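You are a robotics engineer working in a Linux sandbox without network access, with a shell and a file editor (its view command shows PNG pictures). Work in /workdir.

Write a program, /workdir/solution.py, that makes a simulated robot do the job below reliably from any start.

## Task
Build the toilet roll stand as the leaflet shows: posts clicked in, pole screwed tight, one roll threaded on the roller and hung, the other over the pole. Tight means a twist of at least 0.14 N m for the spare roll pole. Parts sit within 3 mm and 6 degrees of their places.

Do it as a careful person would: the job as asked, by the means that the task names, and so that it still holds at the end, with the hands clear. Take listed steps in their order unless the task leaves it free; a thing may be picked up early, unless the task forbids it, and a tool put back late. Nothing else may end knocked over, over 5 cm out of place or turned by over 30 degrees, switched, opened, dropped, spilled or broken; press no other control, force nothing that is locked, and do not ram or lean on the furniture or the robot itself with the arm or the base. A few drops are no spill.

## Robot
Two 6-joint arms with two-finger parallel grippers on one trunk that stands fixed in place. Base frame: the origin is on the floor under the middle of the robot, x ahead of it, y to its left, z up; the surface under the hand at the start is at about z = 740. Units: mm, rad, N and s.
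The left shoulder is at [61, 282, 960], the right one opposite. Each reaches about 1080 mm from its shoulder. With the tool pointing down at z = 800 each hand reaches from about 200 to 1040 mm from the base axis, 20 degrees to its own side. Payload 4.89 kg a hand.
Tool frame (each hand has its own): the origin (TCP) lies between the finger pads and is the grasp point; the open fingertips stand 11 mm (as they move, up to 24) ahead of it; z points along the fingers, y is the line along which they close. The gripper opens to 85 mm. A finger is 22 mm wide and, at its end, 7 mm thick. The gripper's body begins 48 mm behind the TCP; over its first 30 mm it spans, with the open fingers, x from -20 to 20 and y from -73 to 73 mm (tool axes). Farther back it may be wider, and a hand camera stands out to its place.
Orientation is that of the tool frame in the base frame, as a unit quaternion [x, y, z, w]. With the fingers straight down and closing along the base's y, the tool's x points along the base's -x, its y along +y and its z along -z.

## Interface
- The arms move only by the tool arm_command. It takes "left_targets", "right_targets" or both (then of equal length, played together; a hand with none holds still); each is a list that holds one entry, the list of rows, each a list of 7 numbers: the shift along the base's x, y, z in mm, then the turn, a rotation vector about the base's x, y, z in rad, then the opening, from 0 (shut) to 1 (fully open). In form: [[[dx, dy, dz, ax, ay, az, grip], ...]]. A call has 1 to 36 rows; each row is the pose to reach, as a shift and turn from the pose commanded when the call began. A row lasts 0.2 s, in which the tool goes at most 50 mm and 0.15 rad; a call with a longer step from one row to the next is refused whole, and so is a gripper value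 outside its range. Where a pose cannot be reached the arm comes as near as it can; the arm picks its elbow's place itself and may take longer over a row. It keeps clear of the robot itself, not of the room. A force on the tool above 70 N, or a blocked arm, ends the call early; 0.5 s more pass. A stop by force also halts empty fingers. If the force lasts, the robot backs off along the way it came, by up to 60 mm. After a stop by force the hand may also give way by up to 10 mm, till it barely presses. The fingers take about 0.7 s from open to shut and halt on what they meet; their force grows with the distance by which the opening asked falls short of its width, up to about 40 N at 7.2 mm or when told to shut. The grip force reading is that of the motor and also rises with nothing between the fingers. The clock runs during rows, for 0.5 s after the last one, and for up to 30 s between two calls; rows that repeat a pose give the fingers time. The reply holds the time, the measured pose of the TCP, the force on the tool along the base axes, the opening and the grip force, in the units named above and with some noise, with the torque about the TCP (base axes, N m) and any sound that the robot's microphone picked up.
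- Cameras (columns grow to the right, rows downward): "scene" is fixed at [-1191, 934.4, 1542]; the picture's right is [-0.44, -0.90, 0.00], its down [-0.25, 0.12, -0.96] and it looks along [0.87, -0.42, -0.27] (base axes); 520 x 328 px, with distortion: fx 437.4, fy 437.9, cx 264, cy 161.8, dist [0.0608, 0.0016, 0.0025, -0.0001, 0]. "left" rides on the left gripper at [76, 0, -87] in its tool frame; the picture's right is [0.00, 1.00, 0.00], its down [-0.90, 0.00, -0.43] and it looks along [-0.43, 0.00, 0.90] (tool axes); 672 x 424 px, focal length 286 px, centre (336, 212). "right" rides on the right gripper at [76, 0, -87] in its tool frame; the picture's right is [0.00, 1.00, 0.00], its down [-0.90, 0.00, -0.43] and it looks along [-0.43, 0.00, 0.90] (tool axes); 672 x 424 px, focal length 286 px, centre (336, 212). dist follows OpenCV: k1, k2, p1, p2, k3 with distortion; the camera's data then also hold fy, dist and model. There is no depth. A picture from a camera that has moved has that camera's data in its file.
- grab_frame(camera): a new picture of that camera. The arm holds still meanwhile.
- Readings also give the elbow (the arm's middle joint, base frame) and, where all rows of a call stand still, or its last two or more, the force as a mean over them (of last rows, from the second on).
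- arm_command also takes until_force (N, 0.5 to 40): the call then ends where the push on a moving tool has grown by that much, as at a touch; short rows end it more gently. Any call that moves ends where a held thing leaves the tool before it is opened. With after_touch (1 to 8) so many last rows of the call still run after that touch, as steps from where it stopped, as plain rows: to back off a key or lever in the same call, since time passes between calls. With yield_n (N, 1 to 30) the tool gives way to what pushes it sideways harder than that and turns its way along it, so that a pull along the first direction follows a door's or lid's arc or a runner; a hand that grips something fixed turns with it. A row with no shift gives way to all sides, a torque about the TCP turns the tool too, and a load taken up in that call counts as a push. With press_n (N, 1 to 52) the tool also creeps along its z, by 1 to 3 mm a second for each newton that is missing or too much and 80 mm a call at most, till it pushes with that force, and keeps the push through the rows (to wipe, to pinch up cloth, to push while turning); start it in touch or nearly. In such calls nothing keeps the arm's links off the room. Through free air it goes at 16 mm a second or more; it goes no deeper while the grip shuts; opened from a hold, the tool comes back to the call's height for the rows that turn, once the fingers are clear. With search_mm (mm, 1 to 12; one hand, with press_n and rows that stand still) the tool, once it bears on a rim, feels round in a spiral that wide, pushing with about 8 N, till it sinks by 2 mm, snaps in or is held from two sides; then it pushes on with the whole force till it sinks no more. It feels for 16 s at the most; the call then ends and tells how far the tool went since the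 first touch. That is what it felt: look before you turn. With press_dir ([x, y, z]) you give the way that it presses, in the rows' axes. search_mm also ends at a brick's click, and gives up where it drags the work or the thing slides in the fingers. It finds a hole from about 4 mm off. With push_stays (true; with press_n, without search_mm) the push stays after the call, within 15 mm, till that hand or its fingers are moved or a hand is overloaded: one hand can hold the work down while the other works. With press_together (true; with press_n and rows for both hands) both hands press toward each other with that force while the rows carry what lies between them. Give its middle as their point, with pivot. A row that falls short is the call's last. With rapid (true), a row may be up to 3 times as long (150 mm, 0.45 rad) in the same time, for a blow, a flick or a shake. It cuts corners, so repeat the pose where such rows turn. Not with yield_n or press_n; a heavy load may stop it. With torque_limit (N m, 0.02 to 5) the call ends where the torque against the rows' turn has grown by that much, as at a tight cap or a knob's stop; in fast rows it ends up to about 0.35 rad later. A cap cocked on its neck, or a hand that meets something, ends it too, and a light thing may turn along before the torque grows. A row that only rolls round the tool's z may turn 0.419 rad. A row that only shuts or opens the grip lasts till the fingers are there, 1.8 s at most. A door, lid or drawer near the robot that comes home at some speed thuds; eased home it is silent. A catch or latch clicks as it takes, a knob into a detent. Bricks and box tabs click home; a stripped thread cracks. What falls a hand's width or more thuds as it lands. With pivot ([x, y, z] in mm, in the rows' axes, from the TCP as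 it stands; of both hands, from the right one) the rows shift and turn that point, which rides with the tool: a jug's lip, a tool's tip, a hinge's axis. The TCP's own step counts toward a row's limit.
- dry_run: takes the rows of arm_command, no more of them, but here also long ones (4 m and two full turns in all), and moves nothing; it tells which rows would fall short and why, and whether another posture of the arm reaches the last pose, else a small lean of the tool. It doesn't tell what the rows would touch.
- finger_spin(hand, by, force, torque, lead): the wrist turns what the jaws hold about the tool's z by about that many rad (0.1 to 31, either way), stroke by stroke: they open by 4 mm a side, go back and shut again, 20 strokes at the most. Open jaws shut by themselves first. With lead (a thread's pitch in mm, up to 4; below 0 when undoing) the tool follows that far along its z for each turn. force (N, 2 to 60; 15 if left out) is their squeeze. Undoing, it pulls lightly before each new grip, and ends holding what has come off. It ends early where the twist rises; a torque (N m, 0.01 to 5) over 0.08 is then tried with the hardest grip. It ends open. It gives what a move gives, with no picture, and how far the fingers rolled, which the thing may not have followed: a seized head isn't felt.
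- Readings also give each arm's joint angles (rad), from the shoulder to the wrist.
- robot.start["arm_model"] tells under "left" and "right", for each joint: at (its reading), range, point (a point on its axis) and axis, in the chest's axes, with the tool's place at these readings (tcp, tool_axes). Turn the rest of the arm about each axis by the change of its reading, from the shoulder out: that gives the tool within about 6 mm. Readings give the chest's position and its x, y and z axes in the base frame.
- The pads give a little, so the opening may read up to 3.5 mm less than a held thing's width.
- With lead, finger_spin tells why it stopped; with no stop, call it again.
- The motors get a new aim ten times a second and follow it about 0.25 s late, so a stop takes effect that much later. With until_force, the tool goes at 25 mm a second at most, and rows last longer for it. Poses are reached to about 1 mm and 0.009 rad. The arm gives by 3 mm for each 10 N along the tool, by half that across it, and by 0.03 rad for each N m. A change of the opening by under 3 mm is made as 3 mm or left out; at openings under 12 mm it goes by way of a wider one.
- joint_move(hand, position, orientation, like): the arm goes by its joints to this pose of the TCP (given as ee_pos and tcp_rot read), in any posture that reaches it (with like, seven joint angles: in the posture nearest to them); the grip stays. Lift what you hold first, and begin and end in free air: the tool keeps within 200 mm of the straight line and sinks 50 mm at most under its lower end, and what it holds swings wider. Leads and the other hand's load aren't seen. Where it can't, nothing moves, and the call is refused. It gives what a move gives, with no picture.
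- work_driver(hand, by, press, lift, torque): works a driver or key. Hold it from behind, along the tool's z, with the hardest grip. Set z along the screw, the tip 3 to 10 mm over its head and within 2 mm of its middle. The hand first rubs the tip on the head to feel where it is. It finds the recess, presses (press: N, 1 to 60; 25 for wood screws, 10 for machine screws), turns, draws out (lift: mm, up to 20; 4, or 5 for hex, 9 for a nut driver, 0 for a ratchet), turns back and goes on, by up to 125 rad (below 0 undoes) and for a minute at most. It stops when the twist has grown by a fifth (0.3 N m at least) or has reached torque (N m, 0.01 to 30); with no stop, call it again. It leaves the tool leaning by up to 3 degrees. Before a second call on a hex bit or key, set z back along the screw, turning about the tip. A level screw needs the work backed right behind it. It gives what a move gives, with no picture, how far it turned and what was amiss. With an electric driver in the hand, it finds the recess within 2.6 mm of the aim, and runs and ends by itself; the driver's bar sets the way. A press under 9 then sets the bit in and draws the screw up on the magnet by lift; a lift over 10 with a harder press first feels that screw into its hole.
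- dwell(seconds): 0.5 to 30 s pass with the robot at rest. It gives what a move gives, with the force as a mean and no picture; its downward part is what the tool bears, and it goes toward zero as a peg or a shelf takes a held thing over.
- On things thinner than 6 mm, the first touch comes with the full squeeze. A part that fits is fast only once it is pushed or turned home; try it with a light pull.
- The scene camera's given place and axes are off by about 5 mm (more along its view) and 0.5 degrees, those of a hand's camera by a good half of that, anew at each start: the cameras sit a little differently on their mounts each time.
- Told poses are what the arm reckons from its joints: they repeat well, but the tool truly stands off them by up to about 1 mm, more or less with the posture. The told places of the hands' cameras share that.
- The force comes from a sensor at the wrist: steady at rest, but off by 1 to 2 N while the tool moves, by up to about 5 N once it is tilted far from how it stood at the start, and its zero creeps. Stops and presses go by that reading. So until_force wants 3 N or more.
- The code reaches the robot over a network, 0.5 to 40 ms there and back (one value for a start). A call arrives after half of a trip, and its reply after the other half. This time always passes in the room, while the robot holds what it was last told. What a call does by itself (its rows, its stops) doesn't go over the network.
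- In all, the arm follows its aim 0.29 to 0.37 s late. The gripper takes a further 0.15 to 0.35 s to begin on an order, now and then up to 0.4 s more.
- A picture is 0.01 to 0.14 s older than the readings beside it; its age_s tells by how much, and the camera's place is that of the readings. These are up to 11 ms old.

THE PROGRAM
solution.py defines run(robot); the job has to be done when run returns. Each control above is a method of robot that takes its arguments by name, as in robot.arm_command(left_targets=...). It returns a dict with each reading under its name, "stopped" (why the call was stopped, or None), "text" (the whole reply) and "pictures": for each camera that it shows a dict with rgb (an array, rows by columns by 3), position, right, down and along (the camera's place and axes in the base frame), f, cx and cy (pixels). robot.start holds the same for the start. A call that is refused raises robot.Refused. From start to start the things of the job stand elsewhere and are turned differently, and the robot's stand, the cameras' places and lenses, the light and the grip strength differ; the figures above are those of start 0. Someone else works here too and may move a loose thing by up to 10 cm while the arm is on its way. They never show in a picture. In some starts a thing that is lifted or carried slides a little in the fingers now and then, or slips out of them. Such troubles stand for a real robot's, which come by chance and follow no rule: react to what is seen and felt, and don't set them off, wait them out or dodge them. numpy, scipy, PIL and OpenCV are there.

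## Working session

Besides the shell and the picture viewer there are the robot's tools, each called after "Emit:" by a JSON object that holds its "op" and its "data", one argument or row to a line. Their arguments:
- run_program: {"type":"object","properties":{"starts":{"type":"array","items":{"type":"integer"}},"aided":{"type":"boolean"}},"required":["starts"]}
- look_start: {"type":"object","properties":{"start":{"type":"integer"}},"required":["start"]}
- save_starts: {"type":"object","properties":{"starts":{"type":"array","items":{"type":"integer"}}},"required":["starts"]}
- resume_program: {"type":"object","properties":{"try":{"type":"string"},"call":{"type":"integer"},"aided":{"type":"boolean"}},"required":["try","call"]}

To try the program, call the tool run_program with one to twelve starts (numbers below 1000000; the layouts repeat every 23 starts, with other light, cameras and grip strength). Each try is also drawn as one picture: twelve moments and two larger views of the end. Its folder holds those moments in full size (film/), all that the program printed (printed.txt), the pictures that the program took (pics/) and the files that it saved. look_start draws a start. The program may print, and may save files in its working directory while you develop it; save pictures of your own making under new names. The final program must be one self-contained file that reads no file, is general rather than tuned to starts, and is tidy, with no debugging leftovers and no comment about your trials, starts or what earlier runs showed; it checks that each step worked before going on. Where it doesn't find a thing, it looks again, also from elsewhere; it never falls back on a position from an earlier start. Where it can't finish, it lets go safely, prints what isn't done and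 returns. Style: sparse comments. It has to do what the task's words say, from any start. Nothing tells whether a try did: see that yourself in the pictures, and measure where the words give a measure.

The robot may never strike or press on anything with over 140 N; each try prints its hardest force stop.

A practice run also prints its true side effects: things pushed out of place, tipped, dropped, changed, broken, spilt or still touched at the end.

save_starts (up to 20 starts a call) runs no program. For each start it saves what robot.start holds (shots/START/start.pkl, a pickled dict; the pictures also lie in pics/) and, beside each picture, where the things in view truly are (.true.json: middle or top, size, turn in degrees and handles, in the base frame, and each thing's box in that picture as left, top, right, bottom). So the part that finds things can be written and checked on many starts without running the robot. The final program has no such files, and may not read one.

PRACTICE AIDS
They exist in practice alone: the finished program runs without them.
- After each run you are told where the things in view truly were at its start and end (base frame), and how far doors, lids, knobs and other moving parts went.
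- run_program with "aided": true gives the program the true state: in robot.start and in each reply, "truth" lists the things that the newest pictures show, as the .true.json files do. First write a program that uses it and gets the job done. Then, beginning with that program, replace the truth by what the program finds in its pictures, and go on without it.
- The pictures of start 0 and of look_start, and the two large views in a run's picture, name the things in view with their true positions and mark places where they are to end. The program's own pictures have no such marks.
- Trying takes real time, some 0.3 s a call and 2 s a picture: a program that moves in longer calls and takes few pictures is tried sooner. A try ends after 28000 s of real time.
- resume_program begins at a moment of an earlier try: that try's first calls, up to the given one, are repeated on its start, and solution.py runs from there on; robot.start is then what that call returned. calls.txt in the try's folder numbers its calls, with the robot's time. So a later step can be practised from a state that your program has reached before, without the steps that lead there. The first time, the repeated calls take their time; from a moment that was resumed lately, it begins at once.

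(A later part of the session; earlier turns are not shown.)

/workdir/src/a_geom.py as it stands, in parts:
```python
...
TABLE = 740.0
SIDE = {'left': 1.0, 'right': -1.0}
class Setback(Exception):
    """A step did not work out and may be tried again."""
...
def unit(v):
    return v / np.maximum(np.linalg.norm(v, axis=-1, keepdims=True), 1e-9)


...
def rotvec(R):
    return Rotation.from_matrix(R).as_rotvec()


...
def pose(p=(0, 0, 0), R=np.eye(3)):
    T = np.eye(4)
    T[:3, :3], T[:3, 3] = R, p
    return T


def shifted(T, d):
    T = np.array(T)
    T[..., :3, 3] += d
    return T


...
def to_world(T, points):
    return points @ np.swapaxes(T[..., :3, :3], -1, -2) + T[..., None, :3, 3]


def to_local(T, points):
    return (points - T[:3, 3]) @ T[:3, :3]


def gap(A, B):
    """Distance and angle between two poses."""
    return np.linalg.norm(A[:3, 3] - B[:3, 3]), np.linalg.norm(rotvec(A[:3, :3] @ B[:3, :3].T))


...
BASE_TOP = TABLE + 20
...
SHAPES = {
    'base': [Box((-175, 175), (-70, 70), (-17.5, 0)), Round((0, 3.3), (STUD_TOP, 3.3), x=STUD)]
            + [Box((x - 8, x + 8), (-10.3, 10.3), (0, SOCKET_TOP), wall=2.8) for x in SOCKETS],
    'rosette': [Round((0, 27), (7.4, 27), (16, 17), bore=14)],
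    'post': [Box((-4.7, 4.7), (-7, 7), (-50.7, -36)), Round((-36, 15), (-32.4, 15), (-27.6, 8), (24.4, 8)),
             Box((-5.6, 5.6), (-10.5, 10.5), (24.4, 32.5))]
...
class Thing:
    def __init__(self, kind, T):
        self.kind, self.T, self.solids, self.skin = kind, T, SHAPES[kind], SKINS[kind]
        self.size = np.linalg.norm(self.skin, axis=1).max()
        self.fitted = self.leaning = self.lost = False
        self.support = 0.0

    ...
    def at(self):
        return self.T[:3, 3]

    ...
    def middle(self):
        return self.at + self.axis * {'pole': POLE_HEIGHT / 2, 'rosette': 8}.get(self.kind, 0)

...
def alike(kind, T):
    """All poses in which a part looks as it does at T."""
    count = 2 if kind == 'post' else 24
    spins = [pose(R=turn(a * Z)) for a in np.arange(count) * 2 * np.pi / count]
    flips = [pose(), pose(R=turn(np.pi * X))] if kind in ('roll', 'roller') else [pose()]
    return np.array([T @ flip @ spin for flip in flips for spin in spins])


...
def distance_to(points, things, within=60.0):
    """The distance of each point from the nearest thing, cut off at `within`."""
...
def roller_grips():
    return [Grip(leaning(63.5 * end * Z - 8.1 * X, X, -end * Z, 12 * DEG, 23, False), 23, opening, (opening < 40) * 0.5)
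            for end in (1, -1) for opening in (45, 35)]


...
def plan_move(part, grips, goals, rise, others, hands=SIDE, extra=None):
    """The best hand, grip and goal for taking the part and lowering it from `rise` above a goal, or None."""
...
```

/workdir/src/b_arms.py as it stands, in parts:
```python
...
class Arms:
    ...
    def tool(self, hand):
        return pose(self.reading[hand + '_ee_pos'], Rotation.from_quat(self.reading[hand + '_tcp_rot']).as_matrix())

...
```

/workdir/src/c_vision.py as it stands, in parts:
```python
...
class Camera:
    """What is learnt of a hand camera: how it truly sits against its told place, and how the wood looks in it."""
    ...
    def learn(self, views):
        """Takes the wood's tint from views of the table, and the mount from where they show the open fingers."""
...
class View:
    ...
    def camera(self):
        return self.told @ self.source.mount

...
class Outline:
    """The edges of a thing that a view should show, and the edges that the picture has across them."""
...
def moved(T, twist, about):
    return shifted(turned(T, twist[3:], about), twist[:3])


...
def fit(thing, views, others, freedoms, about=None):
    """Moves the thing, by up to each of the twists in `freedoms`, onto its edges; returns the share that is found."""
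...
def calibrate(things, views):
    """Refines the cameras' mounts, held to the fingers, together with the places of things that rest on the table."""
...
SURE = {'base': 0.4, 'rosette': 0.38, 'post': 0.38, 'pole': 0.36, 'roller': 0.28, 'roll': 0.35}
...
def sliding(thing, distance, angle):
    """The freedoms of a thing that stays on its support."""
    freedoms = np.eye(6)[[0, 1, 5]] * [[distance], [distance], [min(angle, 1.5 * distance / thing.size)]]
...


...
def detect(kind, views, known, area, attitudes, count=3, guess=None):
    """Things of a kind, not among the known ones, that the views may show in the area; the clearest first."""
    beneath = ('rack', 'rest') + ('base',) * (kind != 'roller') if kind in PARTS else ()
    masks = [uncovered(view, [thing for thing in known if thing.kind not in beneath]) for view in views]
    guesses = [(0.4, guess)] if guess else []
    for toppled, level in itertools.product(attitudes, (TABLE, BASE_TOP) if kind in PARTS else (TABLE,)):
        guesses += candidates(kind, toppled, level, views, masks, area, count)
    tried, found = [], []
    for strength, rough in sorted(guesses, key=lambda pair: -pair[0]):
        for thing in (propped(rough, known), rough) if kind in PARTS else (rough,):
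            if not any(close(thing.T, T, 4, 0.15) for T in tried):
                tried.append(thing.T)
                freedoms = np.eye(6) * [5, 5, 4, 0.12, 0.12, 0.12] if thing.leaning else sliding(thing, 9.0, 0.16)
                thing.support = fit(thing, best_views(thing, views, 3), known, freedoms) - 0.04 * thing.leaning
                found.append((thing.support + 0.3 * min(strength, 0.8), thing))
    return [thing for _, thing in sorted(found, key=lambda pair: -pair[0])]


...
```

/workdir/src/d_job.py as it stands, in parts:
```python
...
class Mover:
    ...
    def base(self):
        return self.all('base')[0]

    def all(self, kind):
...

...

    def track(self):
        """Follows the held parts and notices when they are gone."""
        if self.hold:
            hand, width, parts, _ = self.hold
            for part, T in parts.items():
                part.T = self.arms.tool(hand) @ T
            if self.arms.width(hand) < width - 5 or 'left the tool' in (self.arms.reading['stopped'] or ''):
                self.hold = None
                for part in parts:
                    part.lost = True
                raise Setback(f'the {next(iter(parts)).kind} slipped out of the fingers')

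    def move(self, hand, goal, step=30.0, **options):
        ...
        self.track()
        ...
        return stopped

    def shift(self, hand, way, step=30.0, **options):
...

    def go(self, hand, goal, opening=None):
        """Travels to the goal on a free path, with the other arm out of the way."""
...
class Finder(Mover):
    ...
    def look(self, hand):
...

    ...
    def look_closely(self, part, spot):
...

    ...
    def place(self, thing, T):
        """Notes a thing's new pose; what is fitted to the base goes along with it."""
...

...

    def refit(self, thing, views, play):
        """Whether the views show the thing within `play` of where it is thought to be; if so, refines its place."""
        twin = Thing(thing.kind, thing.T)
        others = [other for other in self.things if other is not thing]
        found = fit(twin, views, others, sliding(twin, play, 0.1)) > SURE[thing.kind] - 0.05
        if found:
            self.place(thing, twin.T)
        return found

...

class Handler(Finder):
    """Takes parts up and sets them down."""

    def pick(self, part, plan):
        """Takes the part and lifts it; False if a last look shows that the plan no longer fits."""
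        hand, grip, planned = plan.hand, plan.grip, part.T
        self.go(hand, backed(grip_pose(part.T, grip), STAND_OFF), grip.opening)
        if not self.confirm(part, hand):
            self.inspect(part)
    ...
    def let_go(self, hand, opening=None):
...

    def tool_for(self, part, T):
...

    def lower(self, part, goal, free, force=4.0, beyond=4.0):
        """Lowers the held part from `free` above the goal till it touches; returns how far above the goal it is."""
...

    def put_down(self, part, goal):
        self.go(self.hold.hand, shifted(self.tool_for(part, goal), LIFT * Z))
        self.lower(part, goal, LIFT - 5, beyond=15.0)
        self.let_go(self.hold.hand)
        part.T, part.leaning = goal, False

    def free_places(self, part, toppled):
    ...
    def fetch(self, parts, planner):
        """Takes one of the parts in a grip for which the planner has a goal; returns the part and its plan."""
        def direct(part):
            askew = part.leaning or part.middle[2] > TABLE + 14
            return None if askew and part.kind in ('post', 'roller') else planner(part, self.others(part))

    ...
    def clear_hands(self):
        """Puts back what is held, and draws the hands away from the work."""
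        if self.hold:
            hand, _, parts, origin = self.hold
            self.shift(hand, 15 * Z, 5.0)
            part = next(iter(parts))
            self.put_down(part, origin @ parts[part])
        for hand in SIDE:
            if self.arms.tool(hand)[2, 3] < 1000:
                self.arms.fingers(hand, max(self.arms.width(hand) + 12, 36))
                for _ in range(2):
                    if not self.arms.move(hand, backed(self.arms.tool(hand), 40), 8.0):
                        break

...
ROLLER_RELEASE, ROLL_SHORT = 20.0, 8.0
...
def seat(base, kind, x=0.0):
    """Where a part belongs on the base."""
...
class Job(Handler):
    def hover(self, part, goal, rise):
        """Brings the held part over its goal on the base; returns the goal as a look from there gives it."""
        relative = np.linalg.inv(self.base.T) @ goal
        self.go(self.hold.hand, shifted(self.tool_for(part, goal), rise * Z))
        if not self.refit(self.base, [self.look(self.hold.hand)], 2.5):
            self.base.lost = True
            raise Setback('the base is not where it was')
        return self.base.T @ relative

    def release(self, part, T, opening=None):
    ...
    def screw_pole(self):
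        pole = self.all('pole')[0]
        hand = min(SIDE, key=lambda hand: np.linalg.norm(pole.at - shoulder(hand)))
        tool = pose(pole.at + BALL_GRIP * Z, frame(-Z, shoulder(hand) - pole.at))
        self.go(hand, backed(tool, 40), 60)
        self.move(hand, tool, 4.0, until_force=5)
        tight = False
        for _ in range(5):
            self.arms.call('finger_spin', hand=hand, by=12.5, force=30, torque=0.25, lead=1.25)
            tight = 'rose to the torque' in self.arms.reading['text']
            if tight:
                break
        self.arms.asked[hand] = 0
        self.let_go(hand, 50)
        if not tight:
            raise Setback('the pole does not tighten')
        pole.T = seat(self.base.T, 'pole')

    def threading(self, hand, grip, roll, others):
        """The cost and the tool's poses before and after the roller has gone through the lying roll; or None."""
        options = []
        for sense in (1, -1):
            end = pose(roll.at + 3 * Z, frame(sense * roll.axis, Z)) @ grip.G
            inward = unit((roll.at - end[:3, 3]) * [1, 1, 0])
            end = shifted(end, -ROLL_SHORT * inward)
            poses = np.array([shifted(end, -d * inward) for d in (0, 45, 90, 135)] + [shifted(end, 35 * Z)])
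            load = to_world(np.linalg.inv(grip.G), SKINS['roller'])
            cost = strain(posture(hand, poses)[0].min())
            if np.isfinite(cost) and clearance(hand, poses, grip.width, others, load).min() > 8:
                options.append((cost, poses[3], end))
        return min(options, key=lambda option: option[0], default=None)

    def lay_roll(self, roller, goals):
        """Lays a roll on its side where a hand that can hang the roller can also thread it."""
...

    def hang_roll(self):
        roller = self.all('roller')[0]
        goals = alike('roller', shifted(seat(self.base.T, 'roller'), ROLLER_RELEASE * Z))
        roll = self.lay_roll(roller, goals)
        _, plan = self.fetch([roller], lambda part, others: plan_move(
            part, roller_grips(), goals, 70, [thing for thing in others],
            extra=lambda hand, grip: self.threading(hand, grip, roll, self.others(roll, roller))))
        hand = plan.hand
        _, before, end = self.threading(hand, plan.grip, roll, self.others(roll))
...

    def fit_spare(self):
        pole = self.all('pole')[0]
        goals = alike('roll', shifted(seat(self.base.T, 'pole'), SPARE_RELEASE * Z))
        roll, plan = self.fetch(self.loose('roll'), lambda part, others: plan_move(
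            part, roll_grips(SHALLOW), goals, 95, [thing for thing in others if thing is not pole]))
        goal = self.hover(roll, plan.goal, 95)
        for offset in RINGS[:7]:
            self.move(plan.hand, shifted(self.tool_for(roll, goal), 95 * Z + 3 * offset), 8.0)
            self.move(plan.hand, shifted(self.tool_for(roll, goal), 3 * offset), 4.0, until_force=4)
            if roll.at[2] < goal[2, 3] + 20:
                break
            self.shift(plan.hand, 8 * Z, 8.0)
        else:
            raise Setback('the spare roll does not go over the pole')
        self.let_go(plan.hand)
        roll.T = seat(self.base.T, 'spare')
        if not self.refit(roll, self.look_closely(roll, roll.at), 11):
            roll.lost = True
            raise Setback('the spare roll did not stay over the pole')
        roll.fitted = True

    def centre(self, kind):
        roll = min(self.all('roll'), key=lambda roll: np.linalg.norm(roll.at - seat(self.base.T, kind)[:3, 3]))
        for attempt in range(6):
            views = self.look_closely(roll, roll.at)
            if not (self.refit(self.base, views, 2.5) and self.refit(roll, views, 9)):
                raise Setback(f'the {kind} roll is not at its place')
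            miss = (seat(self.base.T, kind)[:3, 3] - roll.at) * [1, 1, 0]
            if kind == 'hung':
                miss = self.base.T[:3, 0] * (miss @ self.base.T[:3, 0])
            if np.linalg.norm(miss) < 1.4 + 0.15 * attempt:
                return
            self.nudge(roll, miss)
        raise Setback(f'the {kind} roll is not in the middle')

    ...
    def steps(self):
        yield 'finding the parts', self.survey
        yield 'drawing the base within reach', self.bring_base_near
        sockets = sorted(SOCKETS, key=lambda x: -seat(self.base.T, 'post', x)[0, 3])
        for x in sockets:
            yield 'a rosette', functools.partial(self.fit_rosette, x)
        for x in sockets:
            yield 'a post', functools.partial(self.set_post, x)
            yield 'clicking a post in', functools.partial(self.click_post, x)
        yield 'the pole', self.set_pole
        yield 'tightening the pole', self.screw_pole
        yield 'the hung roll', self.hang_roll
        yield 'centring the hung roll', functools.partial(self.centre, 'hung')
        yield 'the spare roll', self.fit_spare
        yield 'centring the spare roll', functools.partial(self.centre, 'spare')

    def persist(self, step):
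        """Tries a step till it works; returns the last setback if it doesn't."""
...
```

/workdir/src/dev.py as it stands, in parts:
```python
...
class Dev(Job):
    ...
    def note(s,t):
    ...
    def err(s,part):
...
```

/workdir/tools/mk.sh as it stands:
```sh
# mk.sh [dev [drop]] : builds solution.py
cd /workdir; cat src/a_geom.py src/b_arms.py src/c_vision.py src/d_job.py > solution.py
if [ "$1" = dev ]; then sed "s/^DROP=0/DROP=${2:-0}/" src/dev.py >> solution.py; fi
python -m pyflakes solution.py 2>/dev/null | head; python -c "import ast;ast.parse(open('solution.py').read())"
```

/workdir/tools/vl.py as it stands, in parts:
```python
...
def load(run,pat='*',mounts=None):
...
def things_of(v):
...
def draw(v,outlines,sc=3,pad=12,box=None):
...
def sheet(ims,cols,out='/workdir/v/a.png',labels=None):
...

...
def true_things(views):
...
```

```bash
cd /workdir && cat > tools/t16.py <<'E'
exec(open('/workdir/tools/vl.py').read())
runs=[r for r in sorted(glob.glob('/workdir/runs/01[56]_start*'))][int(sys.argv[1])::2]
def tbase(v):
    t=[t for t in v.p['truth'] if t['name']=='stand base']; return np.array(t[0]['centre'][:2]) if t else None
for run in runs:
    m={h:Camera() for h in SIDE}
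    vs=load(run,'0[01]*',m)[0][:14]
    for h in SIDE: m[h].learn([v for v in vs[:8] if v.hand==h])
    hov=load(run,'0[1-4]*_hover_*' if '015_' in run else '0[1-4]*_held_*',m)[0]
    hov=[v for v in hov if v.p['held'] and things_of(v)[v.p['held'][0]].kind in('rosette','post','pole')][:5]
    th=true_things(vs); base=[t for t in th if t.kind=='base'][0]; B=base.at[:2].copy()
    hov=[v for v in hov if tbase(v) is not None and np.linalg.norm(tbase(v)-B)<2]
    if not hov: continue
    big=[t for t in th if t.kind in('base','roll')]
    calibrate(big,vs); out=''
    for v in hov:
        held=things_of(v)[v.p['held'][0]]; loc=to_local(base.T,held.at[None])*[1,0,0]
        b=Thing('base',base.T); s=fit(b,[v],[t for t in things_of(v) if t.kind!='base'],sliding(b,2.5,.1))
        d=(to_local(base.T,to_world(b.T,loc))-loc)[0]; out+=f' {v.name[1:3]}{v.hand[0]}{held.kind[:3]} {d[0]:4.1f},{d[1]:4.1f}'
    print(run[-2:],out)
E
(OMP_NUM_THREADS=1 python tools/t16.py 0 > v/d1.txt 2>&1 & OMP_NUM_THREADS=1 python tools/t16.py 1 > v/d2.txt 2>&1; wait); cat v/d1.txt v/d2.txt
```

```text
23  20lros  1.3, 1.2 25lros -0.1, 0.3 30lpos  1.8, 0.8 42lpos  0.9, 0.6 43lpos  0.4, 0.4
28  18lros  0.8, 1.5 23lros  1.8, 1.1 28lpos  0.2, 1.7 37lpos  0.2, 1.3 42lpol  0.8, 0.7
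46  18lros  0.8,-0.2 23lros -0.3, 0.7 28lpos  1.6,-0.0 36lpos  0.8,-0.2 41lpol -0.9,-1.0
48  18rros  0.8, 0.5 23lros  0.5,-0.1 28lpos  0.0,-0.1 36rpos -0.9, 0.0 41rpol -0.4, 0.2
50  18lros  0.9, 1.1 23lros -0.1, 1.5 41lpos  1.1, 0.0 49rpos -0.2,-0.1
27  18lros  0.6,-0.5 23lros  0.1,-0.3 32lpos  0.3,-0.1 41rpos -1.1, 0.3 46lpol -1.0, 0.1
31  18lros  0.3, 0.0 23rros  0.2, 0.4 32lpos  1.0,-0.3 48rpos -0.3, 0.3 49rpos -0.5, 0.6
37  18lros  0.4, 0.2 23lros  1.3,-0.4 28rpos -0.6, 0.9 37rpos -0.5, 0.9 42lpol -0.9,-1.5
45  18lros -0.1, 0.6 23lros  0.2, 0.7 32lpos  2.1,-0.1 33lpos  2.0,-0.0 34lpos  2.2,-0.5
47  18lros  0.8, 0.2 23lros  0.2, 0.5 28lpos -0.9,-0.5 36lpos -0.6, 0.0 41lpol -1.4,-0.1
49  25lros -0.8,-0.2 30lros -0.2, 0.9 35lpos -0.6,-0.0 40lpos -0.6,-0.2 45lpol  0.4, 0.1
51  18lros -0.4,-0.1 23lros  0.2,-0.5 27lros  0.2,-0.4 31lros -0.2,-0.1 35lros  0.1,-0.4
```

```bash
cd /workdir && cat > tools/t22.py <<'E'
exec(open('/workdir/tools/vl.py').read())
ims=[]
for run,n in (('015_start45','032'),('016_start46','028')):
    run='runs/'+run; m={h:Camera() for h in SIDE}
    vs=load(run,'0[01]*',m)[0][:14]
    for h in SIDE: m[h].learn([v for v in vs[:8] if v.hand==h])
    th=true_things(vs); base=[t for t in th if t.kind=='base'][0]
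    calibrate([t for t in th if t.kind in('base','roll')],vs)
    v=load(run,n+'*',m)[0][0]; oth=[t for t in things_of(v) if t.kind!='base']
    b=Thing('base',base.T); s=fit(b,[v],oth,sliding(b,2.5,.1)); print(s,b.at-base.at)
    ims.append(draw(v,[Outline(b,v,oth)],2,box=(40,0,640,330)))
sheet(ims,1)
E
OMP_NUM_THREADS=1 python tools/t22.py; grep -n "lowered\|wiggled" runs/015_start45/log.txt runs/016_start46/log.txt | head -30
```

```text
0.4906429160959841 [-0.38 -2.09  0.  ]
0.40703474925698185 [-1.57 -0.18  0.  ]
runs/015_start45/log.txt:5: 100.8    lowered rosette 0.5
runs/015_start45/log.txt:10: 134.2    lowered rosette 1.0
runs/015_start45/log.txt:14: 163.6    lowered post 0.6
runs/015_start45/log.txt:19: 196.7    lowered post 8.2
runs/015_start45/log.txt:21: 203.5    lowered post 11.3
runs/015_start45/log.txt:23: 211.6    lowered post 1.7
runs/015_start45/log.txt:29: 272.1    lowered post 0.4
runs/015_start45/log.txt:34: 308.7    lowered post 0.8
runs/015_start45/log.txt:42: 363.8    lowered pole 5.6
runs/015_start45/log.txt:50: 536.3    lowered roll 0.2
runs/015_start45/log.txt:66: 619.0    lowered roller 0.4
runs/016_start46/log.txt:11: 136.0    lowered rosette 0.1
runs/016_start46/log.txt:20: 179.5    lowered rosette 0.3
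runs/016_start46/log.txt:29: 232.7    lowered post 2.3
runs/016_start46/log.txt:38: 301.3    lowered post 0.5
runs/016_start46/log.txt:45: 346.0    lowered post 1.6
runs/016_start46/log.txt:55: 398.0    lowered pole 13.1
runs/016_start46/log.txt:56: 402.0    lowered pole 13.2
runs/016_start46/log.txt:57: 405.9    lowered pole 13.3
runs/016_start46/log.txt:58: 409.8    lowered pole 13.2
runs/016_start46/log.txt:59: 413.8    lowered pole 13.4
runs/016_start46/log.txt:60: 418.6    lowered pole 4.4
runs/016_start46/log.txt:70: 599.5    lowered roll -0.2
runs/016_start46/log.txt:79: 667.4    lowered roller -0.2
```

View /workdir/v/a.png

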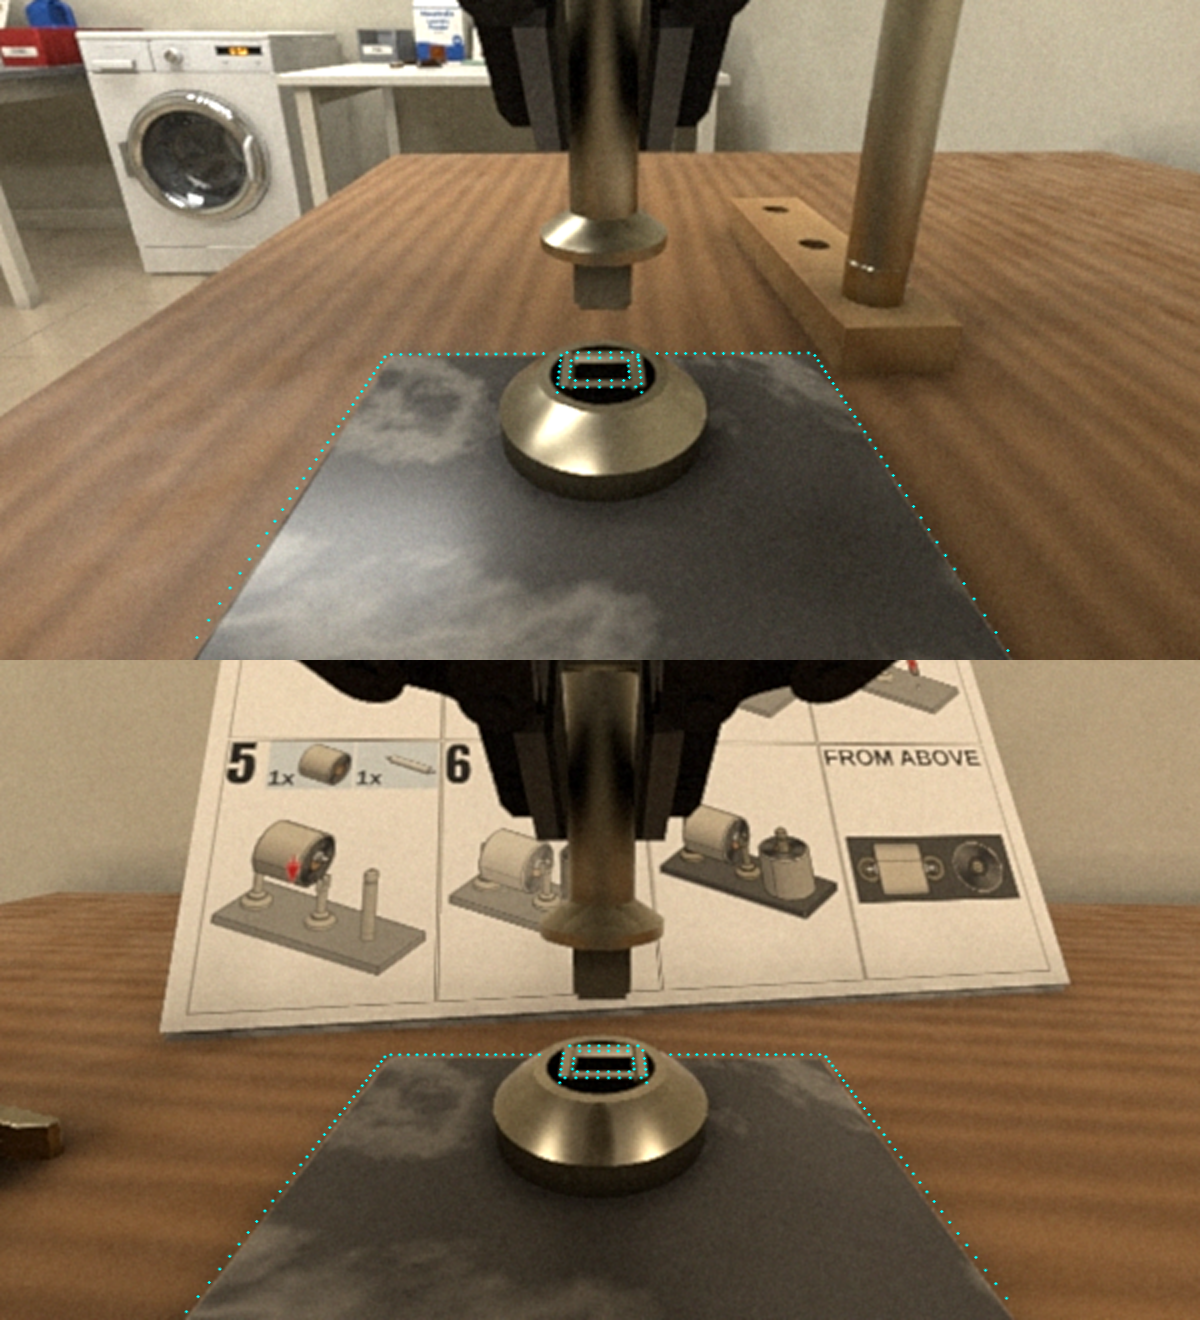

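```bash
cd /workdir && cat > tools/t16.py <<'E'
exec(open('/workdir/tools/vl.py').read())
runs=[r for r in sorted(glob.glob('/workdir/runs/01[56]_start*'))]
def tbase(v):
    t=[t for t in v.p['truth'] if t['name']=='stand base']; return np.array(t[0]['centre'][:2]) if t else None
top=float(sys.argv[1]); SHAPES['base'][0].hi[2]=top
R={}; S=[]
for run in runs:
    m={h:Camera() for h in SIDE}
    vs=load(run,'0[01]*',m)[0][:14]
    for h in SIDE: m[h].learn([v for v in vs[:8] if v.hand==h])
    hov=load(run,'0[1-4]*_hover_*' if '015_' in run else '0[1-4]*_held_*',m)[0]
    hov=[v for v in hov if v.p['held'] and things_of(v)[v.p['held'][0]].kind in('rosette','post','pole')][:5]
    th=true_things(vs); base=[t for t in th if t.kind=='base'][0]; B=base.at[:2].copy()
    hov=[v for v in hov if tbase(v) is not None and np.linalg.norm(tbase(v)-B)<2]
    if not hov: continue
    big=[t for t in th if t.kind in('base','roll')]
    calibrate(big,vs); out=''
    for v in hov:
        held=things_of(v)[v.p['held'][0]]; loc=to_local(base.T,held.at[None])*[1,0,0]
        b=Thing('base',base.T); s=fit(b,[v],[t for t in things_of(v) if t.kind!='base'],sliding(b,2.5,.1)); S.append(s)
        P=to_world(base.T,loc)[0]; d=to_world(b.T,loc)[0]-P; w=unit((P-v.camera[:3,3])*[1,1,0])
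        R.setdefault(held.kind,[]).append((d@w,d@np.cross(Z,w)))
print(top,np.mean(S),{k:(np.mean(r,0),np.std(r,0)) for k,r in R.items()})
E
for p in "0 -0.7" "-1.2 -1.8"; do set -- $p; (OMP_NUM_THREADS=1 python tools/t16.py $1 > v/d1.txt 2>&1 & OMP_NUM_THREADS=1 python tools/t16.py $2 > v/d2.txt 2>&1; wait); cat v/d1.txt v/d2.txt | sed 's/array//g'; done
```

```text
0.0 0.554110960036706 {'rosette': (([ 0.2 , -0.09]), ([0.53, 0.76])), 'post': (([-0.44, -0.27]), ([0.96, 0.51])), 'pole': (([-0.62, -0.18]), ([0.91, 0.31]))}
-0.7 0.6147981198276427 {'rosette': (([ 0.32, -0.11]), ([0.56, 0.78])), 'post': (([-0.26, -0.4 ]), ([0.93, 0.61])), 'pole': (([-0.31, -0.34]), ([0.84, 0.34]))}
-1.2 0.6165679827349881 {'rosette': (([ 0.4 , -0.13]), ([0.59, 0.75])), 'post': (([-0.05, -0.46]), ([0.85, 0.62])), 'pole': (([-0.04, -0.38]), ([0.76, 0.35]))}
-1.8 0.5773147052889044 {'rosette': (([ 0.46, -0.17]), ([0.58, 0.7 ])), 'post': (([ 0.3 , -0.39]), ([0.68, 0.57])), 'pole': (([ 0.23, -0.46]), ([0.66, 0.39]))}
```

```bash
cd /workdir && python - <<'E'
def sub(s,a,b):
    assert s.count(a)==1,(s.count(a),a); return s.replace(a,b)
g=open('src/a_geom.py').read()
g=sub(g,"(-17.5, 0))","(-17.5, -1))")
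g=sub(g,"self.fitted = self.leaning = self.lost = False","self.fitted = self.leaning = self.lost = self.put_back = False")
open('src/a_geom.py','w').write(g)

v=open('src/c_vision.py').read()
v=sub(v,'''                found.append((thing.support + 0.3 * min(strength, 0.8), thing))
''','''                overlap = np.clip(-2 - distance_to(thing.surface, known).min(), 0, 4)
                found.append((thing.support + 0.3 * min(strength, 0.8) - 0.03 * overlap, thing))
''')
open('src/c_vision.py','w').write(v)

j=open('src/d_job.py').read()
a=j.index('    def refit(self'); b=j.index('class Handler')
j=j[:a]+'''    def sighted(self, thing, views, play):
        """The thing's pose, if the views show it within about `play` of where it is thought to be."""
        twin, others = Thing(thing.kind, thing.T), [other for other in self.things if other is not thing]
        return twin.T if fit(twin, views, others, sliding(twin, play, 0.1)) > SURE[thing.kind] - 0.05 else None

    def refit(self, thing, views, play):
        T = self.sighted(thing, views, play)
        if T is not None:
            self.place(thing, T)
        return T is not None

    def unmoved(self, thing, view):
        T = self.sighted(thing, [view], 5)
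        return T is not None and gap(T, thing.T)[0] < 5

    def confirm(self, part, hand):
        """Whether a last look shows the part where the close look found it."""
        view = self.look(hand)
        return self.unmoved(part, view) and self.refit(part, self.close_ups + [view], 2)


'''+j[b:]
j=sub(j,"        part.T, part.leaning = goal, False\n","        part.T, part.leaning, part.put_back = goal, False, False\n")
j=sub(j,'''            askew = part.leaning or part.middle[2] > TABLE + 14
''','''            touching = distance_to(part.surface, self.others(part)).min() < 2
            askew = touching or part.leaning or part.put_back or part.middle[2] > TABLE + 14
''')
j=sub(j,'''            self.put_down(part, origin @ parts[part])
''','''            self.put_down(part, origin @ parts[part])
            part.put_back = True
''')
j=sub(j,'''        relative = np.linalg.inv(self.base.T) @ goal
        self.go(self.hold.hand, shifted(self.tool_for(part, goal), rise * Z))
        if not self.refit(self.base, [self.look(self.hold.hand)], 2.5):
            self.base.lost = True
            raise Setback('the base is not where it was')
        return self.base.T @ relative
''','''        base, relative = self.base, np.linalg.inv(self.base.T) @ goal
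        self.go(self.hold.hand, shifted(self.tool_for(part, goal), rise * Z))
        seen = self.sighted(base, [self.look(self.hold.hand)], 2.5)
        if seen is None or gap(seen @ relative, goal)[0] > 4:
            base.lost = True
            raise Setback('the base is not where it was')
        self.place(base, moved(base.T, np.r_[seen[:3, 3] - base.at, rotvec(seen[:3, :3] @ base.T[:3, :3].T)] / 2, base.at))
        return base.T @ relative
''')
j=sub(j,'''        if not tight:
            raise Setback('the pole does not tighten')
        pole.T = seat(self.base.T, 'pole')
''','''        if not tight:
            raise Setback('the pole does not tighten')
        views = self.look_closely(pole, pole.middle)
        self.refit(self.base, views, 2.5)
        twin = Thing('pole', seat(self.base.T, 'pole'))
        fit(twin, views, self.others(pole), np.eye(6)[:3] * [[1], [1], [5]])
        pole.T = shifted(seat(self.base.T, 'pole'), (twin.at[2] - BASE_TOP) * Z)
        if pole.at[2] > BASE_TOP + 3:
            raise Setback('the pole is not screwed home')
''')
j=sub(j,"end = pose(roll.at + 3 * Z,","end = pose(roll.at + Z,")
a=j.index('    def hang_roll(self)'); b=j.index('    def fit_spare')
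j=j[:a]+'''    def thread(self, roll, before, end):
        """Passes the held roller through the lying roll and lifts both; the roll has to stay put meanwhile."""
        hand = self.hold.hand
        self.go(hand, before)
        for goal in (before, shifted(before, (end - before)[:3, 3] / 3)):
            self.move(hand, goal, 5.0, until_force=5)
            if not self.unmoved(roll, self.look(hand)):
                roll.lost = True
                self.move(hand, before, 5.0)
                raise Setback('the roll is not where the roller can pass through it')
        self.move(hand, end, 5.0, until_force=5)
        self.hold.parts[roll] = np.linalg.inv(shifted(self.arms.tool(hand), 8 * Z)) @ roll.T
        self.shift(hand, 35 * Z, 5.0)

    def unthread(self, roll, before, end):
        hand = self.hold.hand
        self.shift(hand, 20 * Z, 5.0)
        self.go(hand, shifted(end, 35 * Z))
        self.move(hand, end, 3.0, until_force=5)
        del self.hold.parts[roll]
        roll.lost = True
        self.move(hand, before, 5.0)

    def lower_into_forks(self, roller, roll, goal):
        """The roll passes between the posts first; then the roller is moved along to its own place."""
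        hand = self.hold.hand
        if not self.unmoved(roll, self.look(hand)):
            raise Setback('the roll is not on the roller')
        inward = unit((goal[:3, 3] - self.tool_for(roller, goal)[:3, 3]) * [1, 1, 0])
        goal = shifted(self.hover(roller, shifted(goal, -ROLL_SHORT * inward), 68), ROLL_SHORT * inward)
        self.move(hand, shifted(self.tool_for(roller, goal), 9 * Z - ROLL_SHORT * inward), 3.0, until_force=4)
        for offset in (0, -2.5, 2.5, -5) if roller.at[2] < goal[2, 3] + 12 else ():
            if self.lower(roller, shifted(goal, offset * inward), 9, force=3, beyond=0) < 2.6:
                self.let_go(hand, 36)
                roller.T, roll.T = seat(self.base.T, 'roller'), shifted(seat(self.base.T, 'hung'), ROLL_SHORT * inward)
                return
            self.shift(hand, 5 * Z, 5.0)
        raise Setback('the roller does not go between the forks')

    def hang_roll(self):
        roller = self.all('roller')[0]
        goals = alike('roller', shifted(seat(self.base.T, 'roller'), ROLLER_RELEASE * Z))
        roll = self.lay_roll(roller, goals)
        _, plan = self.fetch([roller], lambda part, others: plan_move(
            part, roller_grips(), goals, 70, others,
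            extra=lambda hand, grip: self.threading(hand, grip, roll, self.others(roll, roller))))
        _, before, end = self.threading(plan.hand, plan.grip, roll, self.others(roll))
        self.thread(roll, before, end)
        try:
            self.lower_into_forks(roller, roll, plan.goal)
        except Setback:
            if self.hold:
                self.unthread(roll, before, end)
            raise
        if not self.refit(roll, self.look_closely(roll, roll.at), 6):
            roll.lost = roller.lost = True
            raise Setback('the roll does not hang in the forks')
        roller.fitted = roll.fitted = True

'''+j[b:]
j=sub(j,"    def centre(self, kind):","    def centre(self, kind, tolerance=1.4):")
j=sub(j,"< 1.4 + 0.15 * attempt","< tolerance + 0.15 * attempt")
j=sub(j,"""functools.partial(self.centre, 'spare')
""","""functools.partial(self.centre, 'spare')
        yield 'the last check', functools.partial(self.centre, 'hung', 2.3)
""")
open('src/d_job.py','w').write(j)

d=open('src/dev.py').read()
a=d.index('    def refit('); b=d.index('    def track(')
d=d[:a]+'''    def sighted(s,thing,views,play):
        twin=Thing(thing.kind,thing.T); sup=fit(twin,views,[o for o in s.things if o is not thing],sliding(twin,play,0.1))
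        r=super().sighted(thing,views,play)
        s.note(f'   refit #{s.count} {thing.kind} x{len(views)} {sup:.2f} by {twin.at-thing.at}'+s.err(twin)+('' if r is not None else ' NOTSEEN')); return r
    def screw_pole(s):
        try: super().screw_pole()
        finally: s.note(f"   pole foot {s.all('pole')[0].at[2]-BASE_TOP:.1f}")
'''+d[b:]
open('src/dev.py','w').write(d)
E
bash tools/mk.sh dev; awk 'length>120{print FILENAME": "FNR}' src/[a-d]_*.py
```

```text
src/d_job.py: 272
src/d_job.py: 277
src/d_job.py: 401
```

Emit:
{"op": "run_program", "data": {
  "starts": [49,52,53,54,55,56],
  "aided": true
}}

```text
start 49: the program ran to its end; ended at 1167 s after 658 calls; force stops 0; side effects: none; picture: runs/017_start49/film.png
truly, at the start (base frame, mm): stand base middle [806.0, 27.0, 759.0], turned 141.0 degrees; post rosette middle [831.0, 464.0, 748.0], turned -129.0 degrees; post rosette middle [980.0, 256.0, 748.0], turned 57.0 degrees; stand roller middle [707.0, -281.0, 756.0], turned -30.0 degrees; fresh toilet roll middle [865.0, -252.0, 791.0], turned -12.0 degrees; fresh toilet roll middle [957.0, -444.0, 791.0], turned 128.0 degrees; cradle post middle [791.0, 282.0, 751.0], turned -80.0 degrees; cradle post middle [626.0, 315.0, 751.0], turned 160.0 degrees; spare roll pole middle [880.0, 260.0, 837.0], turned -90.0 degrees
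truly, at the end (base frame, mm): stand base middle [806.0, 27.0, 759.0], turned 140.0 degrees; post rosette middle [913.0, -62.0, 768.0], turned 175.0 degrees; post rosette middle [807.0, 25.0, 768.0], turned 18.0 degrees; stand roller middle [816.0, -284.0, 751.0], turned -120.0 degrees; fresh toilet roll middle [768.0, -515.0, 794.0], turned -149.0 degrees; fresh toilet roll middle [957.0, -444.0, 791.0], turned 128.0 degrees; cradle post middle [913.0, -60.0, 813.0], turned 140.0 degrees; cradle post middle [808.0, 26.0, 813.0], turned 141.0 degrees; spare roll pole middle [729.0, 91.0, 837.0], turned 111.0 degrees
610 the roll is not where the roller can pass through 
699 the roll is not where the roller can pass through 
788 the roll is not where the roller can pass through 
879 the roll is not where the roller can pass through 
968 the roll is not where the roller can pass through 
1057 the roll is not where the roller can pass through 
1146 the roll is not where the roller can pass through 
Not done: the hung roll and all that follows, as the roll is not where the roller can pass through it.
1166.6

start 52: the program ran to its end; ended at 1402 s after 736 calls; force stops 0; side effects: none; picture: runs/017_start52/film.png
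truly, at the start (base frame, mm): stand base middle [928.0, -107.0, 759.0], turned -96.0 degrees; post rosette middle [725.0, 230.0, 748.0], turned -119.0 degrees; post rosette middle [951.0, 298.0, 748.0], turned -103.0 degrees; stand roller middle [602.0, -407.0, 751.0], turned -77.0 degrees; fresh toilet roll middle [721.0, -169.0, 791.0], turned -105.0 degrees; fresh toilet roll middle [848.0, -443.0, 791.0], turned -125.0 degrees; cradle post middle [740.0, 99.0, 751.0], turned -152.0 degrees; cradle post middle [772.0, -22.0, 751.0], turned -134.0 degrees; spare roll pole middle [880.0, 160.0, 837.0], turned -90.0 degrees
truly, at the end (base frame, mm): stand base middle [893.0, -105.0, 759.0], turned -96.0 degrees; post rosette middle [907.0, 32.0, 768.0], turned -171.0 degrees; post rosette middle [894.0, -104.0, 768.0], turned -169.0 degrees; stand roller middle [757.0, -650.0, 751.0], turned -150.0 degrees; fresh toilet roll middle [709.0, -66.0, 794.0], turned 32.0 degrees; fresh toilet roll middle [848.0, -443.0, 791.0], turned -125.0 degrees; cradle post middle [908.0, 32.0, 813.0], turned -93.0 degrees; cradle post middle [893.0, -103.0, 813.0], turned -96.0 degrees; spare roll pole middle [882.0, -205.0, 837.0], turned -154.0 degrees
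723 the roll is not where the roller can pass through 
835 the roll is not where the roller can pass through 
944 the roll is not where the roller can pass through 
1052 the roll is not where the roller can pass through 
1158 the roll is not where the roller can pass through 
1265 the roll is not where the roller can pass through 
1373 the roll is not where the roller can pass through 
Not done: the hung roll and all that follows, as the roll is not where the roller can pass through it.
1402.1

start 53: the program ran to its end; ended at 1403 s after 754 calls; force stops 0; side effects: none; picture: runs/017_start53/film.png
truly, at the start (base frame, mm): stand base middle [788.0, -62.0, 759.0], turned 0.0 degrees; post rosette middle [615.0, 69.0, 748.0], turned 137.0 degrees; post rosette middle [782.0, 327.0, 748.0], turned 99.0 degrees; stand roller middle [681.0, -189.0, 751.0], turned 4.0 degrees; fresh toilet roll middle [754.0, -368.0, 791.0], turned 90.0 degrees; fresh toilet roll middle [889.0, -274.0, 791.0], turned -96.0 degrees; cradle post middle [705.0, 224.0, 751.0], turned -57.0 degrees; cradle post middle [1067.0, 284.0, 751.0], turned -92.0 degrees; spare roll pole middle [880.0, 160.0, 837.0], turned -90.0 degrees
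truly, at the end (base frame, mm): stand base middle [764.0, -63.0, 759.0], turned -1.0 degrees; post rosette middle [761.0, -63.0, 768.0], turned 136.0 degrees; post rosette middle [625.0, -61.0, 768.0], turned 98.0 degrees; stand roller middle [697.0, 162.0, 751.0], turned 90.0 degrees; fresh toilet roll middle [793.0, -522.0, 795.0], turned 31.0 degrees; fresh toilet roll middle [889.0, -274.0, 791.0], turned -96.0 degrees; cradle post middle [762.0, -63.0, 813.0], turned 179.0 degrees; cradle post middle [626.0, -61.0, 813.0], turned -178.0 degrees; spare roll pole middle [864.0, -65.0, 837.0], turned -89.0 degrees
307 the fingers missed the post
695 the roll is not where the roller can pass through 
805 the roll is not where the roller can pass through 
921 the roll is not where the roller can pass through 
1036 the roll is not where the roller can pass through 
1152 the roll is not where the roller can pass through 
1264 the roll is not where the roller can pass through 
1378 the roll is not where the roller can pass through 
Not done: the hung roll and all that follows, as the roll is not where the roller can pass through it.
1403.2

start 54: the program ran to its end; ended at 1211 s after 685 calls; force stops 0; side effects: none; picture: runs/017_start54/film.png
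truly, at the start (base frame, mm): stand base middle [754.0, -16.0, 759.0], turned -90.0 degrees; post rosette middle [903.0, -16.0, 748.0], turned 108.0 degrees; post rosette middle [713.0, 309.0, 748.0], turned 95.0 degrees; stand roller middle [810.0, -318.0, 751.0], turned 154.0 degrees; fresh toilet roll middle [955.0, -177.0, 791.0], turned 162.0 degrees; fresh toilet roll middle [838.0, -463.0, 791.0], turned 147.0 degrees; cradle post middle [723.0, 418.0, 751.0], turned -166.0 degrees; cradle post middle [958.0, 306.0, 751.0], turned -176.0 degrees; spare roll pole middle [880.0, 260.0, 837.0], turned -90.0 degrees
truly, at the end (base frame, mm): stand base middle [754.0, -16.0, 759.0], turned -90.0 degrees; post rosette middle [755.0, -14.0, 768.0], turned 18.0 degrees; post rosette middle [755.0, 121.0, 768.0], turned 5.0 degrees; stand roller middle [817.0, -314.0, 751.0], turned 180.0 degrees; fresh toilet roll middle [955.0, -177.0, 791.0], turned 162.0 degrees; fresh toilet roll middle [787.0, -486.0, 794.0], turned -177.0 degrees; cradle post middle [754.0, 122.0, 813.0], turned -90.0 degrees; cradle post middle [754.0, -14.0, 813.0], turned -90.0 degrees; spare roll pole middle [754.0, -116.0, 837.0], turned 176.0 degrees
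659 the roll is not where the roller can pass through 
747 the roll is not where the roller can pass through 
835 the roll is not where the roller can pass through 
923 the roll is not where the roller can pass through 
1012 the roll is not where the roller can pass through 
1102 the roll is not where the roller can pass through 
1190 the roll is not where the roller can pass through 
Not done: the hung roll and all that follows, as the roll is not where the roller can pass through it.
1210.9

start 55: the program ran to its end; ended at 1273 s after 720 calls; force stops 0; side effects: none; picture: runs/017_start55/film.png
truly, at the start (base frame, mm): stand base middle [783.0, -187.0, 759.0], turned -87.0 degrees; post rosette middle [968.0, 5.0, 748.0], turned -30.0 degrees; post rosette middle [655.0, 183.0, 748.0], turned 91.0 degrees; stand roller middle [741.0, -535.0, 751.0], turned 71.0 degrees; fresh toilet roll middle [945.0, -237.0, 791.0], turned -76.0 degrees; fresh toilet roll middle [876.0, -524.0, 791.0], turned 156.0 degrees; cradle post middle [854.0, 233.0, 751.0], turned -110.0 degrees; cradle post middle [631.0, -24.0, 751.0], turned 54.0 degrees; spare roll pole middle [880.0, 60.0, 837.0], turned -90.0 degrees
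truly, at the end (base frame, mm): stand base middle [783.0, -187.0, 759.0], turned -87.0 degrees; post rosette middle [777.0, -49.0, 768.0], turned -117.0 degrees; post rosette middle [783.0, -186.0, 768.0], turned -18.0 degrees; stand roller middle [747.0, -692.0, 752.0], turned 93.0 degrees; fresh toilet roll middle [945.0, -237.0, 791.0], turned -76.0 degrees; fresh toilet roll middle [879.0, -594.0, 794.0], turned 29.0 degrees; cradle post middle [777.0, -49.0, 813.0], turned 93.0 degrees; cradle post middle [783.0, -185.0, 813.0], turned 90.0 degrees; spare roll pole middle [788.0, -287.0, 837.0], turned 179.0 degrees
121 the fingers missed the rosette
274 the rosette does not go over its socket
445 the post slipped out of the fingers
485 the post slipped out of the fingers
515 the fingers missed the post
585 the post slipped out of the fingers
937 the roll is not where the roller can pass through 
1038 the roll is not where the roller can pass through 
1044 the roller slipped out of the fingers
1107 the roll is not where the roller can pass through 
1112 the roller slipped out of the fingers
1174 the roll is not where the roller can pass through 
1265 the roller slipped out of the fingers
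Not done: the hung roll and all that follows, as the roller slipped out of the fingers.
1272.7

start 56: the program ran to its end; ended at 1167 s after 647 calls; force stops 0; side effects: none; picture: runs/017_start56/film.png
truly, at the start (base frame, mm): stand base middle [740.0, -40.0, 759.0], turned 70.0 degrees; post rosette middle [759.0, 465.0, 748.0], turned 36.0 degrees; post rosette middle [713.0, 205.0, 748.0], turned -54.0 degrees; stand roller middle [957.0, -264.0, 751.0], turned -85.0 degrees; fresh toilet roll middle [718.0, -489.0, 791.0], turned 167.0 degrees; fresh toilet roll middle [881.0, -448.0, 791.0], turned 58.0 degrees; cradle post middle [956.0, -46.0, 751.0], turned -119.0 degrees; cradle post middle [634.0, 259.0, 751.0], turned 81.0 degrees; spare roll pole middle [880.0, 210.0, 837.0], turned -90.0 degrees
truly, at the end (base frame, mm): stand base middle [740.0, -40.0, 759.0], turned 70.0 degrees; post rosette middle [692.0, -169.0, 768.0], turned 106.0 degrees; post rosette middle [738.0, -42.0, 768.0], turned 16.0 degrees; stand roller middle [902.0, -243.0, 751.0], turned 180.0 degrees; fresh toilet roll middle [706.0, -531.0, 794.0], turned 34.0 degrees; fresh toilet roll middle [881.0, -448.0, 791.0], turned 58.0 degrees; cradle post middle [692.0, -170.0, 813.0], turned -110.0 degrees; cradle post middle [739.0, -42.0, 813.0], turned 70.0 degrees; spare roll pole middle [774.0, 54.0, 837.0], turned -17.0 degrees
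580 the roll is not where the roller can pass through 
683 the roll is not where the roller can pass through 
779 the roll is not where the roller can pass through 
869 the roll is not where the roller can pass through 
963 the roll is not where the roller can pass through 
1054 the roll is not where the roller can pass through 
1146 the roll is not where the roller can pass through 
Not done: the hung roll and all that follows, as the roll is not where the roller can pass through it.
1166.6
```

```bash
cd /workdir && for s in 49 52 54 56; do grep -B3 -m1 "SETBACK the roll is not" runs/017_start$s/log.txt | cut -c1-150; done; cat tools/t15.py; grep -h "pole foot" runs/017*/log.txt | tr '\n' ' '; grep -h lowered runs/017*/log.txt | awk '{printf "%s %s; ",substr($3,1,3),$4}'
```

```text
 598.1    refit #52 roller x3 0.52 by [ 0.4 -0.3  0. ] err [-1.2  0.3  0.5] yaw -120.0 tilt 169
 605.3    width 22.8 for 23.0
 609.5    refit #53 roll x1 0.00 by [0. 0. 0.] err [-1.3  0.5  0.5] yaw -149.0 tilt 90 NOTSEEN
 610.5 SETBACK the roll is not where the roller can pass through it
 703.3    refit #58 roller x3 0.59 by [0.6 0.4 0. ] err [-1.1  0.1  0.5] yaw -77.0 tilt 0
 710.5    width 22.7 for 23.0
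 721.8    refit #59 roll x1 0.00 by [0. 0. 0.] err [-0.3 -0.6  0.5] yaw 32.0 tilt 90 NOTSEEN
 722.6 SETBACK the roll is not where the roller can pass through it
 645.8    refit #55 roller x3 0.40 by [ 0. -0.  0.] err [-0.8  0.1  0.5] yaw 154.0 tilt 0
 653.9    width 22.8 for 23.0
 658.4    refit #56 roll x1 0.00 by [0. 0. 0.] err [-0.2  0.4  0.5] yaw -177.0 tilt 90 NOTSEEN
 659.3 SETBACK the roll is not where the roller can pass through it
 561.8    refit #49 roller x3 0.53 by [ 0.  -0.2  0. ] err [-0.8 -0.2  0.5] yaw -85.0 tilt 0
 568.9    width 22.9 for 23.0
 579.2    refit #50 roll x1 0.00 by [0. 0. 0.] err [-0.5  0.5  0.5] yaw 34.0 tilt 90 NOTSEEN
 580.0 SETBACK the roll is not where the roller can pass through it
exec(open('/workdir/tools/vl.py').read())
run=sys.argv[1]; ims=[];lab=[]
for n in sys.argv[2:]:
    v=load2(run,f'{int(n):03d}*')[0][0]; th=true_things([v])
    ims.append(draw(v,[Outline(t,v,[x for x in th if x is not t]) for t in th],1,box=(0,0,672,424))); lab.append(v.name+' '+v.hand)
sheet(ims,2,labels=lab)
 493.0    pole foot 1.1  627.9    pole foot 0.2  616.0    pole foot 0.6  585.4    pole foot 0.4  849.8    pole foot 0.5  486.3    pole foot 0.3 ros 1.1; ros 0.9; pos 1.4; pos 3.3; pol 4.1; rol -1.1; rol -1.4; rol -0.6; rol 0.2; rol -0.7; rol -0.1; rol -0.6; rol -0.2; rol 0.9; rol -0.1; rol -0.4; rol -0.4; rol -0.5; rol 0.3; rol 0.0; ros -0.5; ros -0.2; pos -0.8; pos 0.8; pos -0.7; pos 1.4; pol 5.5; rol 0.1; rol 0.5; rol 1.7; rol 1.0; rol -0.2; rol 0.1; rol -0.4; rol -0.6; rol 0.2; rol 0.1; rol -0.8; rol -0.2; rol -1.1; rol 0.3; ros 0.3; ros 0.5; pos 1.6; pos 0.8; pos 1.2; pol 5.1; rol 0.3; rol 0.9; rol 0.6; rol 0.4; rol 0.8; rol -0.3; rol 0.1; rol 0.5; rol -0.0; rol -0.1; rol -0.3; rol -0.3; rol 0.2; rol -0.1; ros 0.3; ros 0.4; pos -0.1; pos 2.0; pos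 0.2; pos 0.9; pol 4.1; rol 0.1; rol -0.0; rol -0.0; rol 0.3; rol 0.5; rol 0.3; rol -0.1; rol 0.6; rol 0.4; rol -0.3; rol -0.4; rol -0.7; rol -0.1; rol 0.1; ros 0.6; ros 4.0; ros 21.9; ros 20.8; ros 20.8; ros 4.0; ros 6.9; ros 21.9; ros 21.7; ros 22.2; ros 22.1; ros 21.7; ros 21.4; ros 21.8; ros 21.9; ros 21.9; ros 22.3; ros 21.1; ros 4.0; ros -0.2; pos 1.5; pos 7.1; pos 1.5; pol 4.9; rol 1.0; rol -1.1; rol 0.2; rol -0.9; rol 0.1; ros 0.0; ros -0.5; pos 1.7; pos 1.1; pol 4.4; rol 0.7; rol 0.2; rol 0.1; rol -0.3; rol 0.3; rol -0.6; rol 0.4; rol 0.1; rol -0.1; rol 0.4; rol 0.6; rol 0.9; rol -0.1; rol -0.2; 
```

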